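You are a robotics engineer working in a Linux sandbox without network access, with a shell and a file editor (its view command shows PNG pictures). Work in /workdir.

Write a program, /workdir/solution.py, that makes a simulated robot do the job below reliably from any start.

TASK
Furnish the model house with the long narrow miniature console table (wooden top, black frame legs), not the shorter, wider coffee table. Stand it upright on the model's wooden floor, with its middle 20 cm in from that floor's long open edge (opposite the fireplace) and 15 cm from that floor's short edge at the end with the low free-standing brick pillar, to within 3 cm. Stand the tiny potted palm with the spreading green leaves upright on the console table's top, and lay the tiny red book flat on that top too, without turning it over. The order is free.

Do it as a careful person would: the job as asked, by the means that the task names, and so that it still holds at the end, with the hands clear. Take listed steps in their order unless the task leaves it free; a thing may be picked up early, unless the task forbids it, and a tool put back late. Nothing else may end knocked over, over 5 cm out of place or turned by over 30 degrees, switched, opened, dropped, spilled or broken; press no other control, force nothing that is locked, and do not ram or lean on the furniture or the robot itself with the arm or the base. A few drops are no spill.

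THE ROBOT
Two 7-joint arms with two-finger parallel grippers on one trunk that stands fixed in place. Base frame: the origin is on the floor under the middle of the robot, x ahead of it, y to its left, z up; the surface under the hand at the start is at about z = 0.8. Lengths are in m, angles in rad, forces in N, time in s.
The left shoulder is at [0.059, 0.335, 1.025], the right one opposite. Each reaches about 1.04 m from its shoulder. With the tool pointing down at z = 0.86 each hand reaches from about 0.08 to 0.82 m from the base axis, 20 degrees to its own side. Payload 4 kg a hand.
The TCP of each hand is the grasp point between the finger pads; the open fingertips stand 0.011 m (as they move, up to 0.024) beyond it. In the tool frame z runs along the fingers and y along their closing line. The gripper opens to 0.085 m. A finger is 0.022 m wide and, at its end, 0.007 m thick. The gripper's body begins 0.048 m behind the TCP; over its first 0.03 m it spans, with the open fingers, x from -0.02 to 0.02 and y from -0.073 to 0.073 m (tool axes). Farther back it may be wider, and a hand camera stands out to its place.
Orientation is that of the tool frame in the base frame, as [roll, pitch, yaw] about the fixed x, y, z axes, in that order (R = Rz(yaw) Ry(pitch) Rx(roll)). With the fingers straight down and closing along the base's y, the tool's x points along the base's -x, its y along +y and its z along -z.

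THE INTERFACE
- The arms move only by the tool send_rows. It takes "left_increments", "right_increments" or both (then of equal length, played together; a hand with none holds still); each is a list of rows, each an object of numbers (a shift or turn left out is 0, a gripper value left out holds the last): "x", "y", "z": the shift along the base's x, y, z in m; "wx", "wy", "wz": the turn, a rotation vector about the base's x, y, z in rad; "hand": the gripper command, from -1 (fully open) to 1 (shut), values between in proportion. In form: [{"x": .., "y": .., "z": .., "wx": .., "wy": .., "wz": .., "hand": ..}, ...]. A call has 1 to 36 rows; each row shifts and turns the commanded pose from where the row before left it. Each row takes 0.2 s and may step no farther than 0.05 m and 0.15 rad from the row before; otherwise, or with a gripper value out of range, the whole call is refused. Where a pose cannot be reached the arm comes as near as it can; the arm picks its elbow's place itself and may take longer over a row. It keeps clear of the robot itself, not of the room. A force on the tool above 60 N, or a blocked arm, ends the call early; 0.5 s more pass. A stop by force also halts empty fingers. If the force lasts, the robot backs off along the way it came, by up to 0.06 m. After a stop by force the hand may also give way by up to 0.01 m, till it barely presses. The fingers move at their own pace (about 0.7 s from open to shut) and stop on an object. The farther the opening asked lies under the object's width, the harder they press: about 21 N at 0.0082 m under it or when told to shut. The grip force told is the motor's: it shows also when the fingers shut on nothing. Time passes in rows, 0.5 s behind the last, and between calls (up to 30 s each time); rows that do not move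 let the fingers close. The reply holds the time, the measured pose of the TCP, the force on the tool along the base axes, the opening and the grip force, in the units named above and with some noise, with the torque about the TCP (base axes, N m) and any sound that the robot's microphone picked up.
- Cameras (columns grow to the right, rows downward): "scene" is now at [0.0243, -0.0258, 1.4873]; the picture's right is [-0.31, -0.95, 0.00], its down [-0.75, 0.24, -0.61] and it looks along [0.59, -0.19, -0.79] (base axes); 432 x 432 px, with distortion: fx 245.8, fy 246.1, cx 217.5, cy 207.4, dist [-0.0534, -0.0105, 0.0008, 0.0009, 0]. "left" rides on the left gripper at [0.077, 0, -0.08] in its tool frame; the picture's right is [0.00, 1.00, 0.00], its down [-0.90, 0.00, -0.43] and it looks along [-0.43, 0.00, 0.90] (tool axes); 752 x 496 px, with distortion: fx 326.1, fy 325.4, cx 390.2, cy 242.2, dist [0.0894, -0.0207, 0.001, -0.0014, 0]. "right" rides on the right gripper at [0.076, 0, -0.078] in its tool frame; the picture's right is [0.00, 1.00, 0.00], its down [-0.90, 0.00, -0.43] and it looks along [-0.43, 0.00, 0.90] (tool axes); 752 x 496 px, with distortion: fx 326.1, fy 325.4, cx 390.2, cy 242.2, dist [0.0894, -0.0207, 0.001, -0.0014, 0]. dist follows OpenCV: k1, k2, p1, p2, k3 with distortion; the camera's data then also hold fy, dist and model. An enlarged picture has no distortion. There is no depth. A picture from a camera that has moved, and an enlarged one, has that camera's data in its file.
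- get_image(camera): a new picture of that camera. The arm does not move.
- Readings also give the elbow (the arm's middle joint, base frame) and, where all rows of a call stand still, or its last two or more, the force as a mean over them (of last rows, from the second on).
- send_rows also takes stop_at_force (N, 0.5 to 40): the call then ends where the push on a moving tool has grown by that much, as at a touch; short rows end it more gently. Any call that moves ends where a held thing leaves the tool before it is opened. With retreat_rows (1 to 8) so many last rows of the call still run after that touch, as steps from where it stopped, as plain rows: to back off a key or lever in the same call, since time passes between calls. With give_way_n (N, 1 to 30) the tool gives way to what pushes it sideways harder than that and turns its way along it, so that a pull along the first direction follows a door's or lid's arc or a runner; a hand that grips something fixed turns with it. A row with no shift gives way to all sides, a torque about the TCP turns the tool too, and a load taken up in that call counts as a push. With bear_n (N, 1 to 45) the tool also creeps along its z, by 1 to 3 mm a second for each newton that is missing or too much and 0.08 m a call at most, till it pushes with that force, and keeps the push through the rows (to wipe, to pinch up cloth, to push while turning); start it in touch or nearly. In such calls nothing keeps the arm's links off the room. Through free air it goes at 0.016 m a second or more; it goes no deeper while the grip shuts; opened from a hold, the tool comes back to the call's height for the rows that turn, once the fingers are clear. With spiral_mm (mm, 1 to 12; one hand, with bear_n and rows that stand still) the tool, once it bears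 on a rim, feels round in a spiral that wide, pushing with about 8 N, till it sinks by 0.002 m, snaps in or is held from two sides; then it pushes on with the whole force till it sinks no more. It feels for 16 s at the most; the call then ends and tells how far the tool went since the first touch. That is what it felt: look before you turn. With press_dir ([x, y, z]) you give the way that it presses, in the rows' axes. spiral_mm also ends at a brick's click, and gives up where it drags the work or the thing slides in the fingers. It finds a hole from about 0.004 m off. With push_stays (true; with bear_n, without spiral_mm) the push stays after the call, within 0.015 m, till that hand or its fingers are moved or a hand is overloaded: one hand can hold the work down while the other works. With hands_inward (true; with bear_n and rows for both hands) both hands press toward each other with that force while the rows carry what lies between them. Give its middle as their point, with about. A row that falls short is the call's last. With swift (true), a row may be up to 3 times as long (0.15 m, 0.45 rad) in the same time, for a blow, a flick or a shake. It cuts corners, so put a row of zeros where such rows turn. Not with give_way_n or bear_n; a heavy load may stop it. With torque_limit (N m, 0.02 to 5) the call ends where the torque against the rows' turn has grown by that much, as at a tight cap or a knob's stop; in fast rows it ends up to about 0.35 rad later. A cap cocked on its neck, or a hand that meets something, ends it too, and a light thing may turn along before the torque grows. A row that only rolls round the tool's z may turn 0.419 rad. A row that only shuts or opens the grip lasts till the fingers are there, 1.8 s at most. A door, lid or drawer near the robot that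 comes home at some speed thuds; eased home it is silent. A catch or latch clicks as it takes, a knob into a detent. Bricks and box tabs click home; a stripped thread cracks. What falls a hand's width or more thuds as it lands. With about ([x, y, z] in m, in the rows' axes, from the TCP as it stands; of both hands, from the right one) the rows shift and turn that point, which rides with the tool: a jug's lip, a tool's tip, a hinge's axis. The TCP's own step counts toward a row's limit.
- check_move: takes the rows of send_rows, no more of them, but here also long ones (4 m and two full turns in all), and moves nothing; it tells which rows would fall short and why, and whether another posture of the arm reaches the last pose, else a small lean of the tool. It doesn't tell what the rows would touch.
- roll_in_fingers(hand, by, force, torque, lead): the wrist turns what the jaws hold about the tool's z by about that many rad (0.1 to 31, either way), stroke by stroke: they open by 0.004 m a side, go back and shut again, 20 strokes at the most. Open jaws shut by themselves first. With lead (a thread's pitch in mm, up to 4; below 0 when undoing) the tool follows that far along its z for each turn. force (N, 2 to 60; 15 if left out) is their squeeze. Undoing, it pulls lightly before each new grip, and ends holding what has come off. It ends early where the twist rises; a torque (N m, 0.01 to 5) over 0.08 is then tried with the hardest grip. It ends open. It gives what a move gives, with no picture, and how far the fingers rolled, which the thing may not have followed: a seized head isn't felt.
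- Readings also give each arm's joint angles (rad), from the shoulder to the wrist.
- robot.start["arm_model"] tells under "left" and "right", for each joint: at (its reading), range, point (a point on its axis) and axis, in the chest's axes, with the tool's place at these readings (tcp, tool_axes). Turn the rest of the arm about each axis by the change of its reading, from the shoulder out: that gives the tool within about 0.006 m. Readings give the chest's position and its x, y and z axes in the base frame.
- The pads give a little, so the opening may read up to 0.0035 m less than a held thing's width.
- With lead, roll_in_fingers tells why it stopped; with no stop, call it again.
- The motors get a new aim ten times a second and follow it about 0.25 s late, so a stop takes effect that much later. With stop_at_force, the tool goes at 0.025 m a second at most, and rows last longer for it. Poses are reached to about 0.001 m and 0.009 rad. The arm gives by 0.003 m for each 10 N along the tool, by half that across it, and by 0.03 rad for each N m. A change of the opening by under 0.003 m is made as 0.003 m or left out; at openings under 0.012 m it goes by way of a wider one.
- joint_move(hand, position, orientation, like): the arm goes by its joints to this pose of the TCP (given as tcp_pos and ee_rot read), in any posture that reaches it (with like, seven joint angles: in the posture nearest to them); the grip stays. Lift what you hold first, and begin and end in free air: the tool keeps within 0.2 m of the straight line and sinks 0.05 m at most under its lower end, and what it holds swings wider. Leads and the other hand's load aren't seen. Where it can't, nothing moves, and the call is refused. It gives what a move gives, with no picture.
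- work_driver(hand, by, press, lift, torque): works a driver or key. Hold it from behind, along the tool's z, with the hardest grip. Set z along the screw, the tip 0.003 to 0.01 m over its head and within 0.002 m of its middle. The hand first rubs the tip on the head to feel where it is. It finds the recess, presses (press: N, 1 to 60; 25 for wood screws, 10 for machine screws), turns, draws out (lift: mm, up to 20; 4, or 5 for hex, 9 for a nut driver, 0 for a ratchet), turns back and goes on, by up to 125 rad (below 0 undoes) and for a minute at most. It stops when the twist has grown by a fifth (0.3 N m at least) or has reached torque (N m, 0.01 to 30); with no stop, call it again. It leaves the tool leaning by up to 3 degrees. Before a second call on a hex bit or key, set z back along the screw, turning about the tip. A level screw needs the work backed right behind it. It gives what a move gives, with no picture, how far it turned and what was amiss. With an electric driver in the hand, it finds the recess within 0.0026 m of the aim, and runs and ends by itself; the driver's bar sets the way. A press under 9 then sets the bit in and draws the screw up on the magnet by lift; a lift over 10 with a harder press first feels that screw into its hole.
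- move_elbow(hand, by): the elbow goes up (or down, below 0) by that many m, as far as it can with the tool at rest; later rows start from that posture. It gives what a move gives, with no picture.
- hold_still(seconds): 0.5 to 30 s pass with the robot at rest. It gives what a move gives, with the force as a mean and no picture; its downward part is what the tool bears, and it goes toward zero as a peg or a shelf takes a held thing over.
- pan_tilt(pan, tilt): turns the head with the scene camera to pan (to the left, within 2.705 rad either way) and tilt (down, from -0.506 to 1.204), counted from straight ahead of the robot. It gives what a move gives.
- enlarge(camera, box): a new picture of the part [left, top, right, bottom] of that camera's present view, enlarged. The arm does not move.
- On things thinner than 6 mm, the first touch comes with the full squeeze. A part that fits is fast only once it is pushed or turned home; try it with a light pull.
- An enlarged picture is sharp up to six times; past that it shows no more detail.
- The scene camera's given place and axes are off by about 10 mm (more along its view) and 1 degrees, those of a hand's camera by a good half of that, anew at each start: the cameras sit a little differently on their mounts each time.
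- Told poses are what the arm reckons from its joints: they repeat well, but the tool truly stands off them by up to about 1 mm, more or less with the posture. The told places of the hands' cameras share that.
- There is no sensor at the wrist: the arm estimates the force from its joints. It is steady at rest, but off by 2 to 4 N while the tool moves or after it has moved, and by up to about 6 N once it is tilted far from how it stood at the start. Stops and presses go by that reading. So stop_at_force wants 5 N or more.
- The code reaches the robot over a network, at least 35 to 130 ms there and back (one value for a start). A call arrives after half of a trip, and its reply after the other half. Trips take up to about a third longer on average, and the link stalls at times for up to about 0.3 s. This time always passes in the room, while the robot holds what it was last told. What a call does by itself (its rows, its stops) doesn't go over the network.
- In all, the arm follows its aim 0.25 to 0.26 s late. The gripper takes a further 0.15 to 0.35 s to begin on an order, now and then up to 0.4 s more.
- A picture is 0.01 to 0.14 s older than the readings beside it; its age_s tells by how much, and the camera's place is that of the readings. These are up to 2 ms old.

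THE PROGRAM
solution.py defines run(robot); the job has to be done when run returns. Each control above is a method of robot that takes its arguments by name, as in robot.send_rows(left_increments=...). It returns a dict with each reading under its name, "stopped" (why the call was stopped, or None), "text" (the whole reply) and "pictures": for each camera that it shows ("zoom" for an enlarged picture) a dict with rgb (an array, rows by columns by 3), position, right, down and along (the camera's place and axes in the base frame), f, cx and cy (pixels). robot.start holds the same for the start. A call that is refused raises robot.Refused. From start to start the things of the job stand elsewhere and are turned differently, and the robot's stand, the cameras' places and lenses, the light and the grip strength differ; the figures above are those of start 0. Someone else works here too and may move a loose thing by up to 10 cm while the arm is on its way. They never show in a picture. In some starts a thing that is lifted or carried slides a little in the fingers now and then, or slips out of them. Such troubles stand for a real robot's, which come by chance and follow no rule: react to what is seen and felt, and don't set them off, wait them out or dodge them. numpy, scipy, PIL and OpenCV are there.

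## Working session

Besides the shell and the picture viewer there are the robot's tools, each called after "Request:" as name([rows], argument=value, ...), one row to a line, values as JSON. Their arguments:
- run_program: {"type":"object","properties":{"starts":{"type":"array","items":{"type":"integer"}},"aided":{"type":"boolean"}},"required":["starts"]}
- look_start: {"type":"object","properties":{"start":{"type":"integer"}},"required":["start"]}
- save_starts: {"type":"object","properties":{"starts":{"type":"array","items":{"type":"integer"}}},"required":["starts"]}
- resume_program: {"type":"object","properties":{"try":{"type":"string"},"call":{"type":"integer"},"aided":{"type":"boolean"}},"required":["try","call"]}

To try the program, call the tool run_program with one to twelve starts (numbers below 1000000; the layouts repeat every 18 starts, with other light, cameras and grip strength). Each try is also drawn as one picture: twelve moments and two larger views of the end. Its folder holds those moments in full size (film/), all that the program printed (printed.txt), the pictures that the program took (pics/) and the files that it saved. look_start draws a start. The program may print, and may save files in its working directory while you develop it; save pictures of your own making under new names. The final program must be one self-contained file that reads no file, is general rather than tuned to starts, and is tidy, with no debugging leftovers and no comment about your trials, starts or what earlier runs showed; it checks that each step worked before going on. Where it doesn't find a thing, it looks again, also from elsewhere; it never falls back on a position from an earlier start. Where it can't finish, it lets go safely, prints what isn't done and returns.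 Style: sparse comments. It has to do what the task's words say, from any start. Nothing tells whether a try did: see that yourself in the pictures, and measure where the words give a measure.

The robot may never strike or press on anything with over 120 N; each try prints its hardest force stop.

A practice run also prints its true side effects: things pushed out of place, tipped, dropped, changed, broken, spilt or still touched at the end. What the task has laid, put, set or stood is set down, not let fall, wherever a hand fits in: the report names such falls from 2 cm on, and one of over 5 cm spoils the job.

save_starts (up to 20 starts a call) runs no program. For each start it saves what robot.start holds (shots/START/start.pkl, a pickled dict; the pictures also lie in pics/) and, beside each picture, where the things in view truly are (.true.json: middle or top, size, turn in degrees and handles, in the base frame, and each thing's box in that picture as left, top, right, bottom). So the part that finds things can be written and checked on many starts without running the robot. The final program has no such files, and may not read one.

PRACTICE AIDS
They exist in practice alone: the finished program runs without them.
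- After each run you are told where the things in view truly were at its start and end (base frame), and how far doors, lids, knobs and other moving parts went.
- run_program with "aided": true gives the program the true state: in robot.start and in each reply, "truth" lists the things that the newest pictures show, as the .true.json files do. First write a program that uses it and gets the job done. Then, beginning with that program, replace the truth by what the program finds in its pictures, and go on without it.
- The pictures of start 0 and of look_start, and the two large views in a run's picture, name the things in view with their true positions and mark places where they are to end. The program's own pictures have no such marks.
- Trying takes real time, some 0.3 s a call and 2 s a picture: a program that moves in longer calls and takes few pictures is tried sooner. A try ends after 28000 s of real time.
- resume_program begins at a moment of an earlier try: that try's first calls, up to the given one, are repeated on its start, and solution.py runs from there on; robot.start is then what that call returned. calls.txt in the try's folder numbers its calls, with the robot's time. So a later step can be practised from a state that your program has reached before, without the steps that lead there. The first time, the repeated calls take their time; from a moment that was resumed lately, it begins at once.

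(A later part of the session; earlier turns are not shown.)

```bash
             (np.pi, 1.57, -0.005, 0.008, 1), (0, -2.23, 0, 0.017, 1), (np.pi, 2.48, 0, 0.017, 1),
             (0, -np.pi, 0, 0.018, 2)]
    length, width, height = table.size
    grasps = []
    for side, end, (heading, tilt, across, up, turns) in itertools.product((-1, 1), (-1, 1), holds):
        section = table.axes @ yawed(side * np.pi / 2)
        axes = section @ pitched(turns * np.pi / 2)
        size = np.array([height, length, width] if turns == 1 else [width, length, height])
        rest = Thing(TABLE, table.at(height / 2 * UP) - size[2] / 2 * axes[:, 2], axes, size)
        tips = table.foot + section @ [across, end * (length - BAR) / 2, up]
        grasps.append(Grasp(tips, section @ tool_axes([heading, tilt, 0]), BAR, 0, rest, turns))
    return grasps


def turning_grasps(thing):
    """Grasps with the wrist leaning so far that leaning it the other way turns a fallen thing over."""
    if thing.name == TABLE:
        return leg_grasps(thing)
    if thing.name == PALM:
        rest = Thing(PALM, thing.at([-0.011, 0, 0.004]), thing.axes @ pitched(1.36), SIZE[PALM])
        return [Grasp(thing.at([-0.0036, 0, 0.0085]), thing.axes @ tool_axes([np.pi, 0.79, 0]), 0.021, 0, rest, 0, 0.0007)]
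    # The book is let go on end and well past upright, so that it tips onto its back.
    return [Grasp(thing.foot + axes @ [-0.002, 0, 0.0097], axes @ tool_axes([np.pi, 1.08, 0]), thing.size[1], 0,
                  Thing(BOOK, thing.foot + axes @ [-0.0122, 0, 0.0037], axes @ pitched(1.87), np.full(3, 0.02)), 0, 0)
            for axes in (thing.axes, thing.axes @ yawed(np.pi))]


def plan_grasp(thing, cloud, floor):
    room = Room(cloud, floor, thing.place)
    # Under a fingertip even a veneer is too much for the thin book, so every edge near it counts.
    edges = cloud[thing.contains(cloud, 0.03) & ~thing.contains(cloud, 0.006), :2]
    edges = np.insert(edges, 2, thing.foot[2] + 0.0015, -1)
    options = grasps_from_above(thing) + (turning_grasps(thing) if thing.fallen else [])
    best = (-np.inf, None)
    for grasp, (slack, extra) in itertools.product(options, ((0.01, 0), (0.006, 1))):
        opening = max(grasp.width, 0.007) + slack
        rating = room.rate(grasp.tcp, grasp.axes, opening) - grasp.price - extra - 25 * grasp.turns_left
        if thing.name == BOOK and rating > best[0]:
            rating -= min(np.sum(gaps(edges, grasp.tcp, grasp.axes, opening) < 0.001) / 8, 7)
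        if rating > best[0]:
            best = rating, replace(grasp, opening=opening)
    if best[1] is None:
        raise Setback(f"no room to take the {thing.name}")
    return best[1]


def plan_placing(load, options, cloud, floor, sequels=()):
    """Picks among (foot, yaw, price) the one with the most room, also for one of the holds that are to follow."""
    room = Room(cloud, floor, np.mean([foot for foot, _, _ in options], 0))
    best = (-np.inf, None)
    for foot, yaw, price in options:
        if room.lean_price(*load.tool_pose(foot, yaw)) == np.inf:
            continue
        if sequels:
            price -= max(-25, *(room.rate(*hold.tool_pose(foot, yaw), hold.opening) for hold in sequels))
        rating = room.rate(*load.tool_pose(foot, yaw), load.opening) - price if 15 - price > best[0] else -np.inf
        if rating > best[0] and Thing(load.name, foot, yawed(yaw), load.size).contains(room.points, 0.004).sum() < 3:
            best = rating, (foot, yaw)
    if best[1] is None:
        raise Setback(f"no room to set the {load.name} down")
    return best[1]


'''+s[s.index('def plan_carry'):]
open(p,'w').write(s)

p='src/f_job.py'
open(p,'w').write('''

class Job:
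    def __init__(self, robot):
        self.arm = Arm(robot)
        self.bench, self.tint, self.floor = BENCH_GUESS, None, None
        self.mapped = np.empty((0, 3))
        self.last_seen = {}
        self.table = self.load = None
        self.undone = [TABLE, BOOK, PALM]

    @property
    def cloud(self):
        return np.vstack([self.mapped, self.floor.walls()])

    def column(self, tcp, angles):
        """Waypoints straight up to the travel height, drawn in toward the shoulder where reach runs out."""
        heights = np.arange(self.bench + TRAVEL_HEIGHT, tcp[2] + 0.01, -0.035)[::-1]
        return [within_reach(np.r_[tcp[:2], z], angles) for z in heights]

    def rise(self):
        waypoints = self.column(self.arm.tcp, self.arm.angles)
        if waypoints:
            self.arm.follow(waypoints)
        if self.arm.width < FULL_OPENING - 0.005:
            self.arm.set_opening(FULL_OPENING)

    def views_from(self, stations, target=None, span=None):
        self.rise()
        views = []
        for x, y, heading, tilt in stations:
            angles = np.array([heading, tilt, 0])
            self.arm.follow([within_reach([x, y, self.bench + CAMERA_HEIGHT] - tool_axes(angles) @ CAMERA, angles)])
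            views.append(self.arm.look(target, span))
        return views

    def take_in(self, scan):
        """Puts a scan into the map and names the things of the job that it shows."""
        high = scan.points[:, 2] > self.bench + 0.03
        fresh = np.vstack([scan.points[~high]] + clusters(scan.points[high], 0.008))
        old = self.mapped
        confirmed = spatial.cKDTree(fresh).query(old, distance_upper_bound=0.012)[0] < 1
        self.mapped = np.vstack([old[~scan.covers(old) | (confirmed & (old[:, 2] > self.bench + 0.075))], fresh])
        things = (find_upright_table(scan, self.floor) or find_tipped_table(scan, self.floor),
                  find_book(scan), find_palm(scan, self.floor))
        things = {thing.name: thing for thing in things if thing}
        self.last_seen.update({name: thing.place for name, thing in things.items()})
        return things

    def survey(self):
        """Looks over the bench and the house; the first time, this also calibrates the camera."""
        views = self.views_from(SURVEY)
        if self.floor:
            return self.take_in(Scan(views, self.bench, self.tint))
        self.arm.mount, features = calibrate(views)
        self.tint = np.median([view.chroma()[::8, ::8] for view in views[:6]], (0, 1, 2))
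        self.bench = np.percentile(features[:, 2], 15)
        scan = Scan(views, self.bench, self.tint)
        levels = scan.points[abs(scan.points[:, 2] - self.bench) < 0.005, 2]
        self.bench = max(np.arange(levels.min(), levels.max(), 0.0002), key=lambda z: (abs(levels - z) < 0.0008).sum())
        self.floor = find_floor(scan, self.bench)
        if not self.floor:
            raise Setback("the floor's corner by the low pillar was not seen")
        return self.take_in(scan)

    def scan(self, point, span=0.32, twist=0.0):
        """Four views of a point, from a place that keeps the hand off the chimney."""
        inset = self.floor.inset(point)
        over = self.floor.spot(np.minimum(inset, [0.23, 0.2])) if (inset > 0.12).all() else point
        distance, bearing = np.linalg.norm((over - SHOULDER)[:2]), azimuth(over)
        tilt = 0.2 + 1.8 * max(distance - 0.69, 0)
        heading = bearing + (1.4 if distance < 0.47 or over[1] > 0.28 else 0)
        offsets = np.array([[-1, -1, 0], [1, -1, 0], [1, 1, 0], [-1, 1, 0]]) * [0.04, 0.045, 0] @ yawed(twist).T
        places = over + (offsets - [CAMERA_HEIGHT * np.tan(tilt - 0.17), 0, 0]) @ yawed(heading).T
        views = self.views_from([(x, y, heading, tilt) for x, y, _ in places], point + 0.015 * UP, span)
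        return self.take_in(Scan(views, self.bench, self.tint))

    def searches(self, name):
        """Ever wider looks for a thing, yielding what each one shows."""
        middle = self.last_seen.get(name, np.array([0.55, 0.1, self.bench]))
        yield self.scan(middle, 0.5, 0.6)
        yield self.survey()
        places = [np.array([x, y, self.bench]) for x in (0.38, 0.55, 0.72) for y in np.arange(-0.25, 0.36, 0.2)]
        for place in sorted(places, key=lambda p: np.linalg.norm(p - middle)):
            if np.linalg.norm((place - SHOULDER)[:2]) < 0.8:
                yield self.scan(place, 0.5)

    def locate(self, name):
        """A fresh, centred look at the thing and at what stands round it."""
        searches = self.searches(name)
        for _ in range(4):
            point = self.last_seen.get(name)
            thing = None if point is None else self.scan(point).get(name)
            if thing and np.linalg.norm((thing.place - point)[:2]) < 0.03:
                return thing
            if not thing and not any(name in things for things in searches):
                break
        raise Setback(f"the {name} was not found")

    def squeeze(self, width):
        """Shuts the fingers just enough for a firm hold."""
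        arm = self.arm
        for under in (0.0035, 0.0067, 0.0099):
            arm.set_opening(max(width - under, 0))
            if (arm.holding() and arm.width > arm.asked + 0.0018) or width - under < 0.015:
                break
        return arm.holding()

    def belonging_to(self, thing, points):
        if thing.name != TABLE:
            return thing.contains(points, 0.003 if thing.name == BOOK else 0.004)
        x, _, z = thing.local(points).T
        return thing.contains(points, 0.007) & ((z > 0.025) | ((abs(x) > 0.053) & (z > -0.005)))

    def take(self, thing):
        arm, name = self.arm, thing.name
        cloud = self.cloud
        grasp = plan_grasp(thing, cloud[~self.belonging_to(thing, cloud)], self.floor)
        tcp, back, left = grasp.tcp, -grasp.axes[:, 2], -grasp.axes[:, 1]
        angles = tool_angles(grasp.axes, tcp)
        hover = within_reach(tcp + 0.03 * back + 0.015 * UP, angles)
        arm.set_opening(grasp.opening)
        arm.follow(self.column(*hover)[::-1] + [hover], 0.03)
        target, span = thing.at(thing.size[2] * UP), 0.07
        if name == TABLE:
            target, span = target + 0.035 * grasp.axes[:, 0] * (not thing.fallen), 0.2 if thing.fallen else 0.16
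        view = arm.look(target, span, over_fingers=False)
        view.sort_colours(self.tint)
        offset = offset_in_close_up(view, thing, left)
        if offset is None:
            raise Setback(f"the {name} is no longer where it was seen")
        shift = offset * left
        above = tcp + shift + (0 if grasp.over_ground is None else 0.004) * UP
        arm.follow([(above + 0.028 * back, angles), (above, angles)], 0.006, stop_at_force=8)
        if grasp.over_ground is not None:
            if arm.touch_down(tcp[2] - grasp.over_ground, 0.0035):
                shift[2] = arm.tcp[2] + grasp.over_ground - tcp[2]
            arm.follow([(tcp + shift, angles)])
        self.load = grasp.load(grasp.rest, arm.tcp - shift, arm.axes)
        if not self.squeeze(grasp.width):
            if name == BOOK and not is_steep(grasp.axes) and thing.foot[2] < self.floor.ground_at(thing.foot) + 0.01:
                self.slide_clear(thing)
            raise Setback(f"the fingers missed the {name}")
        gone = self.belonging_to(thing, self.mapped)
        if name == TABLE and not thing.fallen:
            gone |= self.belonging_to(thing, self.mapped - 0.017 * UP)
        self.mapped = self.mapped[~gone]
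        return grasp

    def slide_clear(self, book):
        """The fingertips have ridden up on the book: draws it toward barer ground."""
        arm, cloud = self.arm, self.cloud
        edges = spatial.cKDTree(cloud[~book.contains(cloud, 0.006), :2])
        room = Room(cloud[~book.contains(cloud, 0.003)], self.floor, book.foot + 0.003 * UP)
        shifts = [0.016 * yawed(angle)[:, 0] for angle in np.arange(16) * np.pi / 8]
        shifts = [shift for shift in shifts if room.rate(arm.tcp + shift, arm.axes, arm.width) > 2]
        shift = max(shifts, key=lambda s: edges.query((book.foot + s)[:2], 8)[0][-1], default=np.zeros(3))
        arm.follow([(arm.tcp + shift, arm.angles), (arm.tcp + shift + 0.012 * UP, arm.angles)], 0.004)

    def carry(self, tcp, angles):
        """Brings the load to just over its place."""
        arm, load = self.arm, self.load
        for _ in range(3):
            way = plan_carry(load, (arm.tcp, arm.angles), (tcp, angles), self.cloud, self.floor.ground_at)
            stopped = arm.play(way + [(tcp + 0.008 * UP, angles)], 0.018)
            foot = arm.tcp + arm.axes @ load.foot
            self.last_seen[load.name] = np.r_[foot[:2], self.floor.ground_at(foot)]
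            if not arm.holding():
                raise Setback(f"the {load.name} slipped out")
            if not stopped:
                break
        if np.linalg.norm(arm.tcp - tcp - 0.008 * UP) > 0.005:
            raise Setback(f"the {load.name} could not be brought to its place")

    def set_down(self, options, sequels=()):
        tcp, axes = self.load.tool_pose(*plan_placing(self.load, options, self.cloud, self.floor, sequels))
        self.carry(tcp, tool_angles(axes, tcp))
        if not self.arm.touch_down(tcp[2], 0.008):
            raise Setback(f"nothing bears the {self.load.name}")
        self.let_go()

    def let_go(self):
        arm, load, self.load = self.arm, self.load, None
        arm.set_opening(load.opening)
        arm.follow([(arm.tcp - 0.03 * arm.axes[:, 2], arm.angles)], 0.006)

    def places_for(self, name):
        """Where the thing may go, as foot, yaw and price."""
        if name == TABLE:
            return [(self.floor.spot(GOAL + shift), self.floor.yaw + k * np.pi / 2, 4 * (k % 2) + 400 * np.hypot(*shift))
                    for shift in itertools.product((0, -0.008, 0.008), repeat=2) for k in range(4)]
        along = self.table.axes[:, 0] * np.sign(self.table.axes[:, 0] @ (self.table.foot - SHOULDER))
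        best = -0.034 if name == BOOK else 0.005
        # The palm's yaw is free, so the fingers get to close across the top.
        closing = self.load.frame[1]
        yaw = self.table.yaw + (np.arctan2(closing[0], closing[1]) if name == PALM else 0)
        return [(self.table.at(SIZE[TABLE][2] * UP) + shift * along, yaw + k * np.pi / 2,
                 60 * abs(shift - best) + 2 * (k % 2)) for shift in np.arange(-0.045, 0.046, 0.005) for k in range(4)]

    def clearing(self):
        """Places on the open floor before the table's place that bear the whole load."""
        options = []
        for shift, turn in itertools.product(np.mgrid[-4:5, -1:5].reshape(2, -1).T * 0.02, np.arange(24) * np.pi / 12):
            if CLEARING[1] + shift[1] - abs(yawed(WAY_OUT + turn)[1]) @ self.load.size / 2 > 0.02:
                options.append((self.floor.spot(CLEARING + shift), self.floor.yaw + WAY_OUT + turn, 20 * np.hypot(*shift)))
        return options

    def handle(self, thing):
        """Puts the thing in its place; a fallen one is turned in the clearing, or laid there ready for that."""
        grasp = self.take(thing)
        if not thing.fallen:
            self.set_down(self.places_for(thing.name))
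            return
        sequels = [turning.load(grasp.rest, turning.tcp, turning.axes) for turning in turning_grasps(thing)
                   if turning.turns_left == grasp.turns_left - 1]
        self.set_down(self.clearing(), sequels)

    def inspect(self):
        """Looks at the table's place and notes what is left to do."""
        goal = self.floor.spot(GOAL)
        things = self.scan(goal, 0.3)
        self.table = table = things.get(TABLE)
        self.undone = []
        if not table or table.axes[2, 2] < 0.985 or abs(table.axes[2, 0]) > 0.02 or np.linalg.norm(table.foot - goal) > 0.018:
            self.undone.append(TABLE)
        for name in (BOOK, PALM):
            thing = things.get(name)
            if not table or not thing or thing.fallen or (
                    abs(table.local(thing.foot) - SIZE[TABLE][2] * UP) > [0.054, 0.008, 0.003]).any():
                self.undone.append(name)

    def recover(self):
        """Sets down whatever is still held, in the clearing or else right below, and draws the hand up."""
        arm = self.arm
        if self.load and arm.holding():
            try:
                self.set_down(self.clearing())
            except Setback:
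                if self.load and arm.holding():
                    arm.touch_down(self.bench - (arm.axes @ self.load.foot)[2], 0.003)
        if self.load:
            self.let_go()
        self.rise()

    def work(self):
        self.arm.get_ready()
        for _ in range(24):
            try:
                self.recover()
                if not self.floor:
                    self.survey()
                self.inspect()
                if not self.undone:
                    return
                self.handle(self.locate(self.undone[0]))
            except Setback as setback:
                print(setback)


def run(robot):
    job = Job(robot)
    job.work()
    print("Not done: " + ", ".join(job.undone) if job.undone else "Done.")
''')

p='src/z_dev.py';s=open(p).read()
s=s.replace("if name in ('pick', 'set_down',","if name in ('take', 'set_down',")
s=s.replace("DEBUG.pop('table', ''), ","").replace("t.foot.round(4).tolist(), round(np.degrees(t.yaw))","t.place.round(4).tolist(), round(np.degrees(t.yaw)), round(np.degrees(np.arccos(min(t.axes[2, 2], 1))))")
s=s.replace("j.floor.spot(.2, .15), DEBUG['floor'][:2]","j.floor.spot(GOAL)")
s=re.sub(r"    hook\(None, 'plan_grasp'.*\n","    hook(None, 'plan_grasp', lambda g, t, c, f: log('grasp', t.name, g.tcp, tool_angles(g.axes, g.tcp), round(g.width, 4), round(g.opening, 4), 'left', g.turns_left, 'rate %.1f' % Room(c, f, t.place).rate(g.tcp, g.axes, g.opening)))\n",s)
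s=s.replace("log('offset', r, DEBUG.pop('offset', ''))","log('offset', r)").replace("hook(Job, 'pick', held","hook(Job, 'take', held")
s=s.replace("'picked')","'picked')").replace("n[0] > 480","n[0] > 600")
open(p,'w').write(s)
EOF
sh build.sh; grep -n DEBUG solution.py; python3 -m pyflakes solution.py 2>&1 | head
```

```text
python3.13: No module named pyflakes
```

```bash
cd /workdir && wc -l src/*.py && cat src/a_head.py src/b_vision.py
```

```text
   82 src/a_head.py
  181 src/b_vision.py
  345 src/c_find.py
  255 src/d_plan.py
  107 src/e_arm.py
  263 src/f_job.py
   65 src/z_dev.py
 1298 total
"""Furnish the model house: console table on its floor, red book and potted palm on the table's top."""
import itertools
from dataclasses import dataclass, replace

import cv2
import numpy as np
from scipy import ndimage, optimize, sparse, spatial
from scipy.sparse import csgraph
from scipy.spatial.transform import Rotation

TABLE, BOOK, PALM = "console table", "red book", "potted palm"
SIZE = {TABLE: np.array([0.122, 0.023, 0.037]),
        BOOK: np.array([0.016, 0.012, 0.0035]),
        PALM: np.array([0.021, 0.017, 0.021])}
FALLEN_PALM_SIZE = np.array([0.023, 0.021, 0.013])
POT, WOOD, DARK = "pot", "wood", "dark"
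FLOOR_THICKNESS, LEAF_HEIGHT, BAR = 0.012, 0.0172, 0.002
BENCH_GUESS = 0.8

# Places in the house are told as distances from the floor's long open edge and from its short edge.
GOAL, CLEARING = np.array([0.20, 0.15]), np.array([0.18, 0.055])
WAY_OUT = 1.2
# The brickwork on the fireplace's side, too plain and too tall for the stereo: both ranges and the height.
WALLS = [(0.268, 0.39, 0.008, 0.025, 0.055), (0.33, 0.39, 0.02, 0.09, 0.195), (0.365, 0.39, 0.09, 0.22, 0.055),
         (0.30, 0.39, 0.215, 0.45, 0.025), (0.322, 0.39, 0.225, 0.45, 0.125), (0.325, 0.39, 0.285, 0.40, 0.3)]

SHOULDER = np.array([0.059, 0.335, 1.025])
WRIST_TO_TCP, TCP_TO_TIPS, WRIST_REACH = 0.3095, 0.024, 0.727
FULL_OPENING = 0.085
CAMERA = np.array([0.077, 0, -0.08])
CAMERA_HEIGHT, TRAVEL_HEIGHT = 0.35, 0.25
UP = np.array([0, 0, 1.0])

# Camera x, y and the tool's heading and tilt.
SURVEY = [(0.53, 0.16, 1.4, 0.1), (0.60, 0.205, 1.4, 0.1), (0.53, 0.25, 1.4, 0.1), (0.60, 0.295, 1.4, 0.1),
          (0.53, 0.34, 1.4, 0.1), (0.62, 0.15, 0.0, 0.3), (0.60, 0.13, -1.4, 0.3), (0.53, 0.095, -1.4, 0.3),
          (0.60, 0.05, -1.4, 0.3), (0.64, -0.01, -1.4, 0.3), (0.60, -0.07, -1.4, 0.3), (0.53, 0.0, -1.4, 0.3),
          (0.52, -0.08, -1.4, 0.3), (0.45, -0.04, -1.4, 0.2), (0.38, -0.02, -1.4, 0.1), (0.44, 0.04, -1.4, 0.2),
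          (0.37, 0.07, -1.4, 0.1), (0.45, 0.12, -1.4, 0.1), (0.40, 0.17, -1.4, 0.1)]


class Setback(Exception):
    """A step did not work out; the job goes on from a fresh look."""


def yawed(angle):
    return Rotation.from_euler("z", angle).as_matrix()


def pitched(angle):
    return Rotation.from_euler("y", angle).as_matrix()


def tool_axes(angles):
    """Fingers down, camera toward the heading; a positive tilt leans the wrist away from the camera."""
    heading, tilt, roll = angles
    return Rotation.from_euler("ZYX", [heading, -tilt, roll]).as_matrix() * [1, -1, -1]


def wrap(angle, period=2 * np.pi):
    return (angle + period / 2) % period - period / 2


def azimuth(point):
    return np.arctan2(point[1] - SHOULDER[1], point[0] - SHOULDER[0])


def spare_reach(tcp, axes):
    return WRIST_REACH - np.linalg.norm(tcp - WRIST_TO_TCP * axes[:, 2] - SHOULDER, axis=-1)


def within_reach(tcp, angles):
    """The pose, drawn in toward the shoulder as far as need be."""
    while spare_reach(tcp, tool_axes(angles)) < 0.002:
        tcp = tcp - 0.002 * yawed(azimuth(tcp))[:, 0]
    return tcp, angles


def tool_angles(axes, point):
    """Inverse of tool_axes, with the heading inside the last joint's range at that point."""
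    heading, pitch, roll = Rotation.from_matrix(axes * [1, -1, -1]).as_euler("ZYX")
    return np.array([azimuth(point) + wrap(heading - azimuth(point)), -pitch, roll])


class View:
    """An enlarged hand-camera picture with its pinhole camera."""

    def __init__(self, picture, mount):
        self.rgb = np.ascontiguousarray(picture["rgb"])
        self.size = self.rgb.shape[1::-1]
        self.K = np.array([[picture["f"], 0, picture["cx"]], [0, picture["f"], picture["cy"]], [0, 0, 1.0]])
        axes = np.column_stack([picture[k] for k in ("right", "down", "along")])
        self.told = np.array(picture["position"], float), Rotation.from_matrix(axes).as_matrix()
        self.remount(mount)
        self.masks = {}

    def remount(self, mount):
        origin, axes = self.told
        self.origin = origin + axes @ mount[:3]
        self.axes = axes @ Rotation.from_rotvec(mount[3:]).as_matrix()

    def project(self, points):
        q = (np.asarray(points) - self.origin) @ self.axes @ self.K.T
        return q[..., :2] / np.maximum(q[..., 2:], 1e-4)

    def shows(self, points, margin=0):
        pixels = self.project(points)
        return ((pixels >= margin) & (pixels <= np.subtract(self.size, 1 + margin))).all(-1)

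    def local_rays(self, pixels):
        rays = np.insert(np.asarray(pixels, float), 2, 1, axis=-1) @ np.linalg.inv(self.K).T
        return rays / np.linalg.norm(rays, axis=-1, keepdims=True)

    def rays(self, pixels):
        return self.local_rays(pixels) @ self.axes.T

    def on_plane(self, pixels, z):
        rays = self.rays(pixels)
        return self.origin + rays * ((z - self.origin[2]) / rays[..., 2])[..., None]

    def homography(self, z):
        """Maps (x, y) on the level plane at z to pixels."""
        return self.K @ self.axes.T @ np.column_stack([[1, 0, 0], [0, 1, 0], [0, 0, z] - self.origin])

    def chroma(self):
        """Log ratios of red to green and of green to blue."""
        logs = np.log(cv2.GaussianBlur(self.rgb, (0, 0), 0.8).astype(np.float32) + 12)
        return logs[..., :2] - logs[..., 1:]

    def sort_colours(self, tint):
        """Marks crimson, leaf-green, blue-grey, brown and dark pixels, judged against the bench's tint."""
        red, yellow = np.moveaxis(self.chroma() - tint, -1, 0)
        light = cv2.GaussianBlur(self.rgb, (0, 0), 0.8).max(-1)
        self.masks = {BOOK: (red > 0.3) & (red - yellow > 0.48), PALM: (red < -0.17) & (yellow > 0.3),
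                      POT: (red + yellow < -0.13) & (red > -0.3), WOOD: red > 0.08,
                      DARK: ndimage.minimum_filter(light, 5) < 0.55 * np.median(light)}

    def sees(self, colour, points):
        columns, rows = np.moveaxis(self.project(points).round().astype(int), -1, 0)
        return self.masks[colour][rows.clip(0, self.size[1] - 1), columns.clip(0, self.size[0] - 1)]


def meet(o1, d1, o2, d2):
    """Where pairs of rays come closest, and the signed gap between them."""
    normal = np.cross(d1, d2)
    squared = np.maximum((normal * normal).sum(-1), 1e-9)
    along = (np.cross(o2 - o1, d2) * normal).sum(-1) / squared
    return o1 + d1 * along[..., None], ((o2 - o1) * normal).sum(-1) / np.sqrt(squared)


def calibrate(views):
    """Finds how the camera really sits on the hand, from features seen in several views."""
    sift = cv2.SIFT_create(1200, contrastThreshold=0.015)
    features = []
    for view in views:
        keys, descriptors = sift.detectAndCompute(cv2.cvtColor(view.rgb, cv2.COLOR_RGB2GRAY), None)
        features.append((view.local_rays(np.array([k.pt for k in keys]) - 0.25), descriptors))
    pairs = np.array([(i, j, *features[i][0][a.queryIdx], *features[j][0][a.trainIdx])
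                      for i, j in itertools.combinations(range(len(views)), 2)
                      for a, b in cv2.BFMatcher().knnMatch(features[i][1], features[j][1], k=2)
                      if a.distance < 0.8 * b.distance])

    def triangulate(mount):
        for view in views:
            view.remount(mount)
        origins, axes = np.array([v.origin for v in views]), np.array([v.axes for v in views])
        i, j = pairs[:, :2].T.astype(int)
        return meet(origins[i], np.einsum("nab,nb->na", axes[i], pairs[:, 2:5]),
                    origins[j], np.einsum("nab,nb->na", axes[j], pairs[:, 5:]))

    mount, spread = np.zeros(6), np.repeat([0.005, 0.01], 3)
    points, gap = triangulate(mount)
    pairs = pairs[(abs(gap) < 0.025) & (abs(points[:, 2] - BENCH_GUESS - 0.07) < 0.13)]
    for scale in (0.003, 0.001, 0.0004):
        mount = optimize.least_squares(lambda m: np.r_[triangulate(m)[1] / scale, m / spread],
                                       mount, loss="cauchy", x_scale=spread).x
    points, gap = triangulate(mount)
    return mount, points[abs(gap) < 0.0006]


HALF = np.array([[0.5, 0, -0.25], [0, 0.5, -0.25], [0, 0, 1]])
SUM = np.ones((1, 3), np.float32)


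def detail(view):
    """Local contrast in brightness and colour at half size, and the pixels that lie on edges."""
    small = cv2.resize(view.rgb[:view.size[1] // 2 * 2], None, fx=0.5, fy=0.5, interpolation=cv2.INTER_AREA)
    logs = np.log(small.astype(np.float32) + 25)
    grey = logs.mean(-1, keepdims=True)
    logs = cv2.GaussianBlur(grey + 2.5 * (logs - grey), (0, 0), 0.6)
    dx, dy = (np.int16(cv2.Sobel(logs, -1, *order) * 125) for order in ((1, 0), (0, 1)))
    return logs - cv2.GaussianBlur(logs, (0, 0), 1.5), cv2.Canny(dx, dy, 20, 40, L2gradient=True) > 0


def sweep(view, others, details, bench):
    """Height of each edge pixel of the half-size view; NaN where the other views leave it in doubt."""
    far = view.origin[2] - bench + 0.008
    levels = view.origin[2] - 1 / np.linspace(1 / far, 1 / (far - 0.19), 130)
    own, edges = details[view]
    index = np.flatnonzero(edges)

    def window(image):
        return cv2.GaussianBlur(cv2.transform(image, SUM), (5, 5), 1.2).ravel()[index]

    energy = window(own * own) + 1e-4
    matches = np.empty((len(others), len(levels), len(index)), np.float32)
    for k, z in enumerate(levels):
        to_plane = np.linalg.inv(HALF @ view.homography(z))
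        for j, other in enumerate(others):
            warped = cv2.warpPerspective(details[other][0], HALF @ other.homography(z) @ to_plane, edges.shape[::-1],
                                         flags=cv2.INTER_LINEAR | cv2.WARP_INVERSE_MAP)
            matches[j, k] = 2 * window(own * warped) / (energy + window(warped * warped))
    scores = (matches.clip(0) ** 2).sum(0)
    best = scores.argmax(0).clip(1, len(levels) - 2)
    below, peak, above = (scores[best + d, np.arange(len(index))] for d in (-1, 0, 1))
    rival = np.where(abs(np.arange(len(levels))[:, None] - best) > 4, scores, 0).max(0)
    sure = (peak > 1.0) & (peak > rival + 0.2) & (peak >= np.maximum(below, above))
    shift = (above - below) / np.maximum(2 * (2 * peak - above - below), 1e-6)
    height = np.full(edges.shape, np.nan, np.float32)
    height.flat[index[sure]] = np.interp(best + shift, np.arange(len(levels)), levels)[sure]
    return height


class Scan:
    """Points on the edges that at least two views agree on, and those among them that are red or green."""

    def __init__(self, views, bench, tint):
        self.views, self.tint = views, tint
        details = {view: detail(view) for view in views}
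        middles = {view: view.on_plane(np.divide(view.size, 2), bench) for view in views}
        heights, clouds, marks = {}, [], {BOOK: [], PALM: []}
        for view in views:
            others = sorted((v for v in views if v is not view), key=lambda v: np.linalg.norm(
                np.r_[v.origin - view.origin, middles[v] - middles[view]]))
            heights[view] = height = sweep(view, others[:4], details, bench)
            rows, columns = np.nonzero(np.isfinite(height))
            clouds.append(view.on_plane(np.column_stack([columns, rows]) * 2 + 0.5, height[rows, columns]))
            view.sort_colours(tint)
            for name in marks:
                marks[name].append(ndimage.maximum_filter(view.masks[name], 4)[rows * 2 + 1, columns * 2 + 1])
        points = np.vstack(clouds)
        confirmed, seen_through = np.zeros((2, len(points)), int)
        for view, height in heights.items():
            shown = view.shows(points, 5)
            u, v = (view.project(points[shown]) / 2 - 0.25).round().astype(int).T
            below = points[shown, 2] - [height[v + dv, u + du] for dv in (-1, 0, 1) for du in (-1, 0, 1)]
            agrees = (abs(below) < 0.002).any(0)
            confirmed[shown] += agrees
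            seen_through[shown] += ~agrees & (below > 0.008).any(0)
        keep = (confirmed >= 2) & (confirmed > seen_through)
        keep[keep] = spatial.cKDTree(points[keep]).query(points[keep], [9], distance_upper_bound=0.004)[0][:, 0] < 1
        self.points = points[keep]
        self.coloured = {name: points[keep & np.concatenate(mark)] for name, mark in marks.items()}

    def showing(self, point, margin=15):
        return [view for view in self.views if view.shows(point, margin)] or self.views

    def share(self, colour, points):
        """For each point, the share of the views that see the colour there."""
        return np.mean([view.sees(colour, points) for view in self.showing(points.reshape(-1, 3).mean(0))], 0)

    def covers(self, points):
        return sum(view.shows(points, 12) for view in self.views) >= min(4, len(self.views))
```

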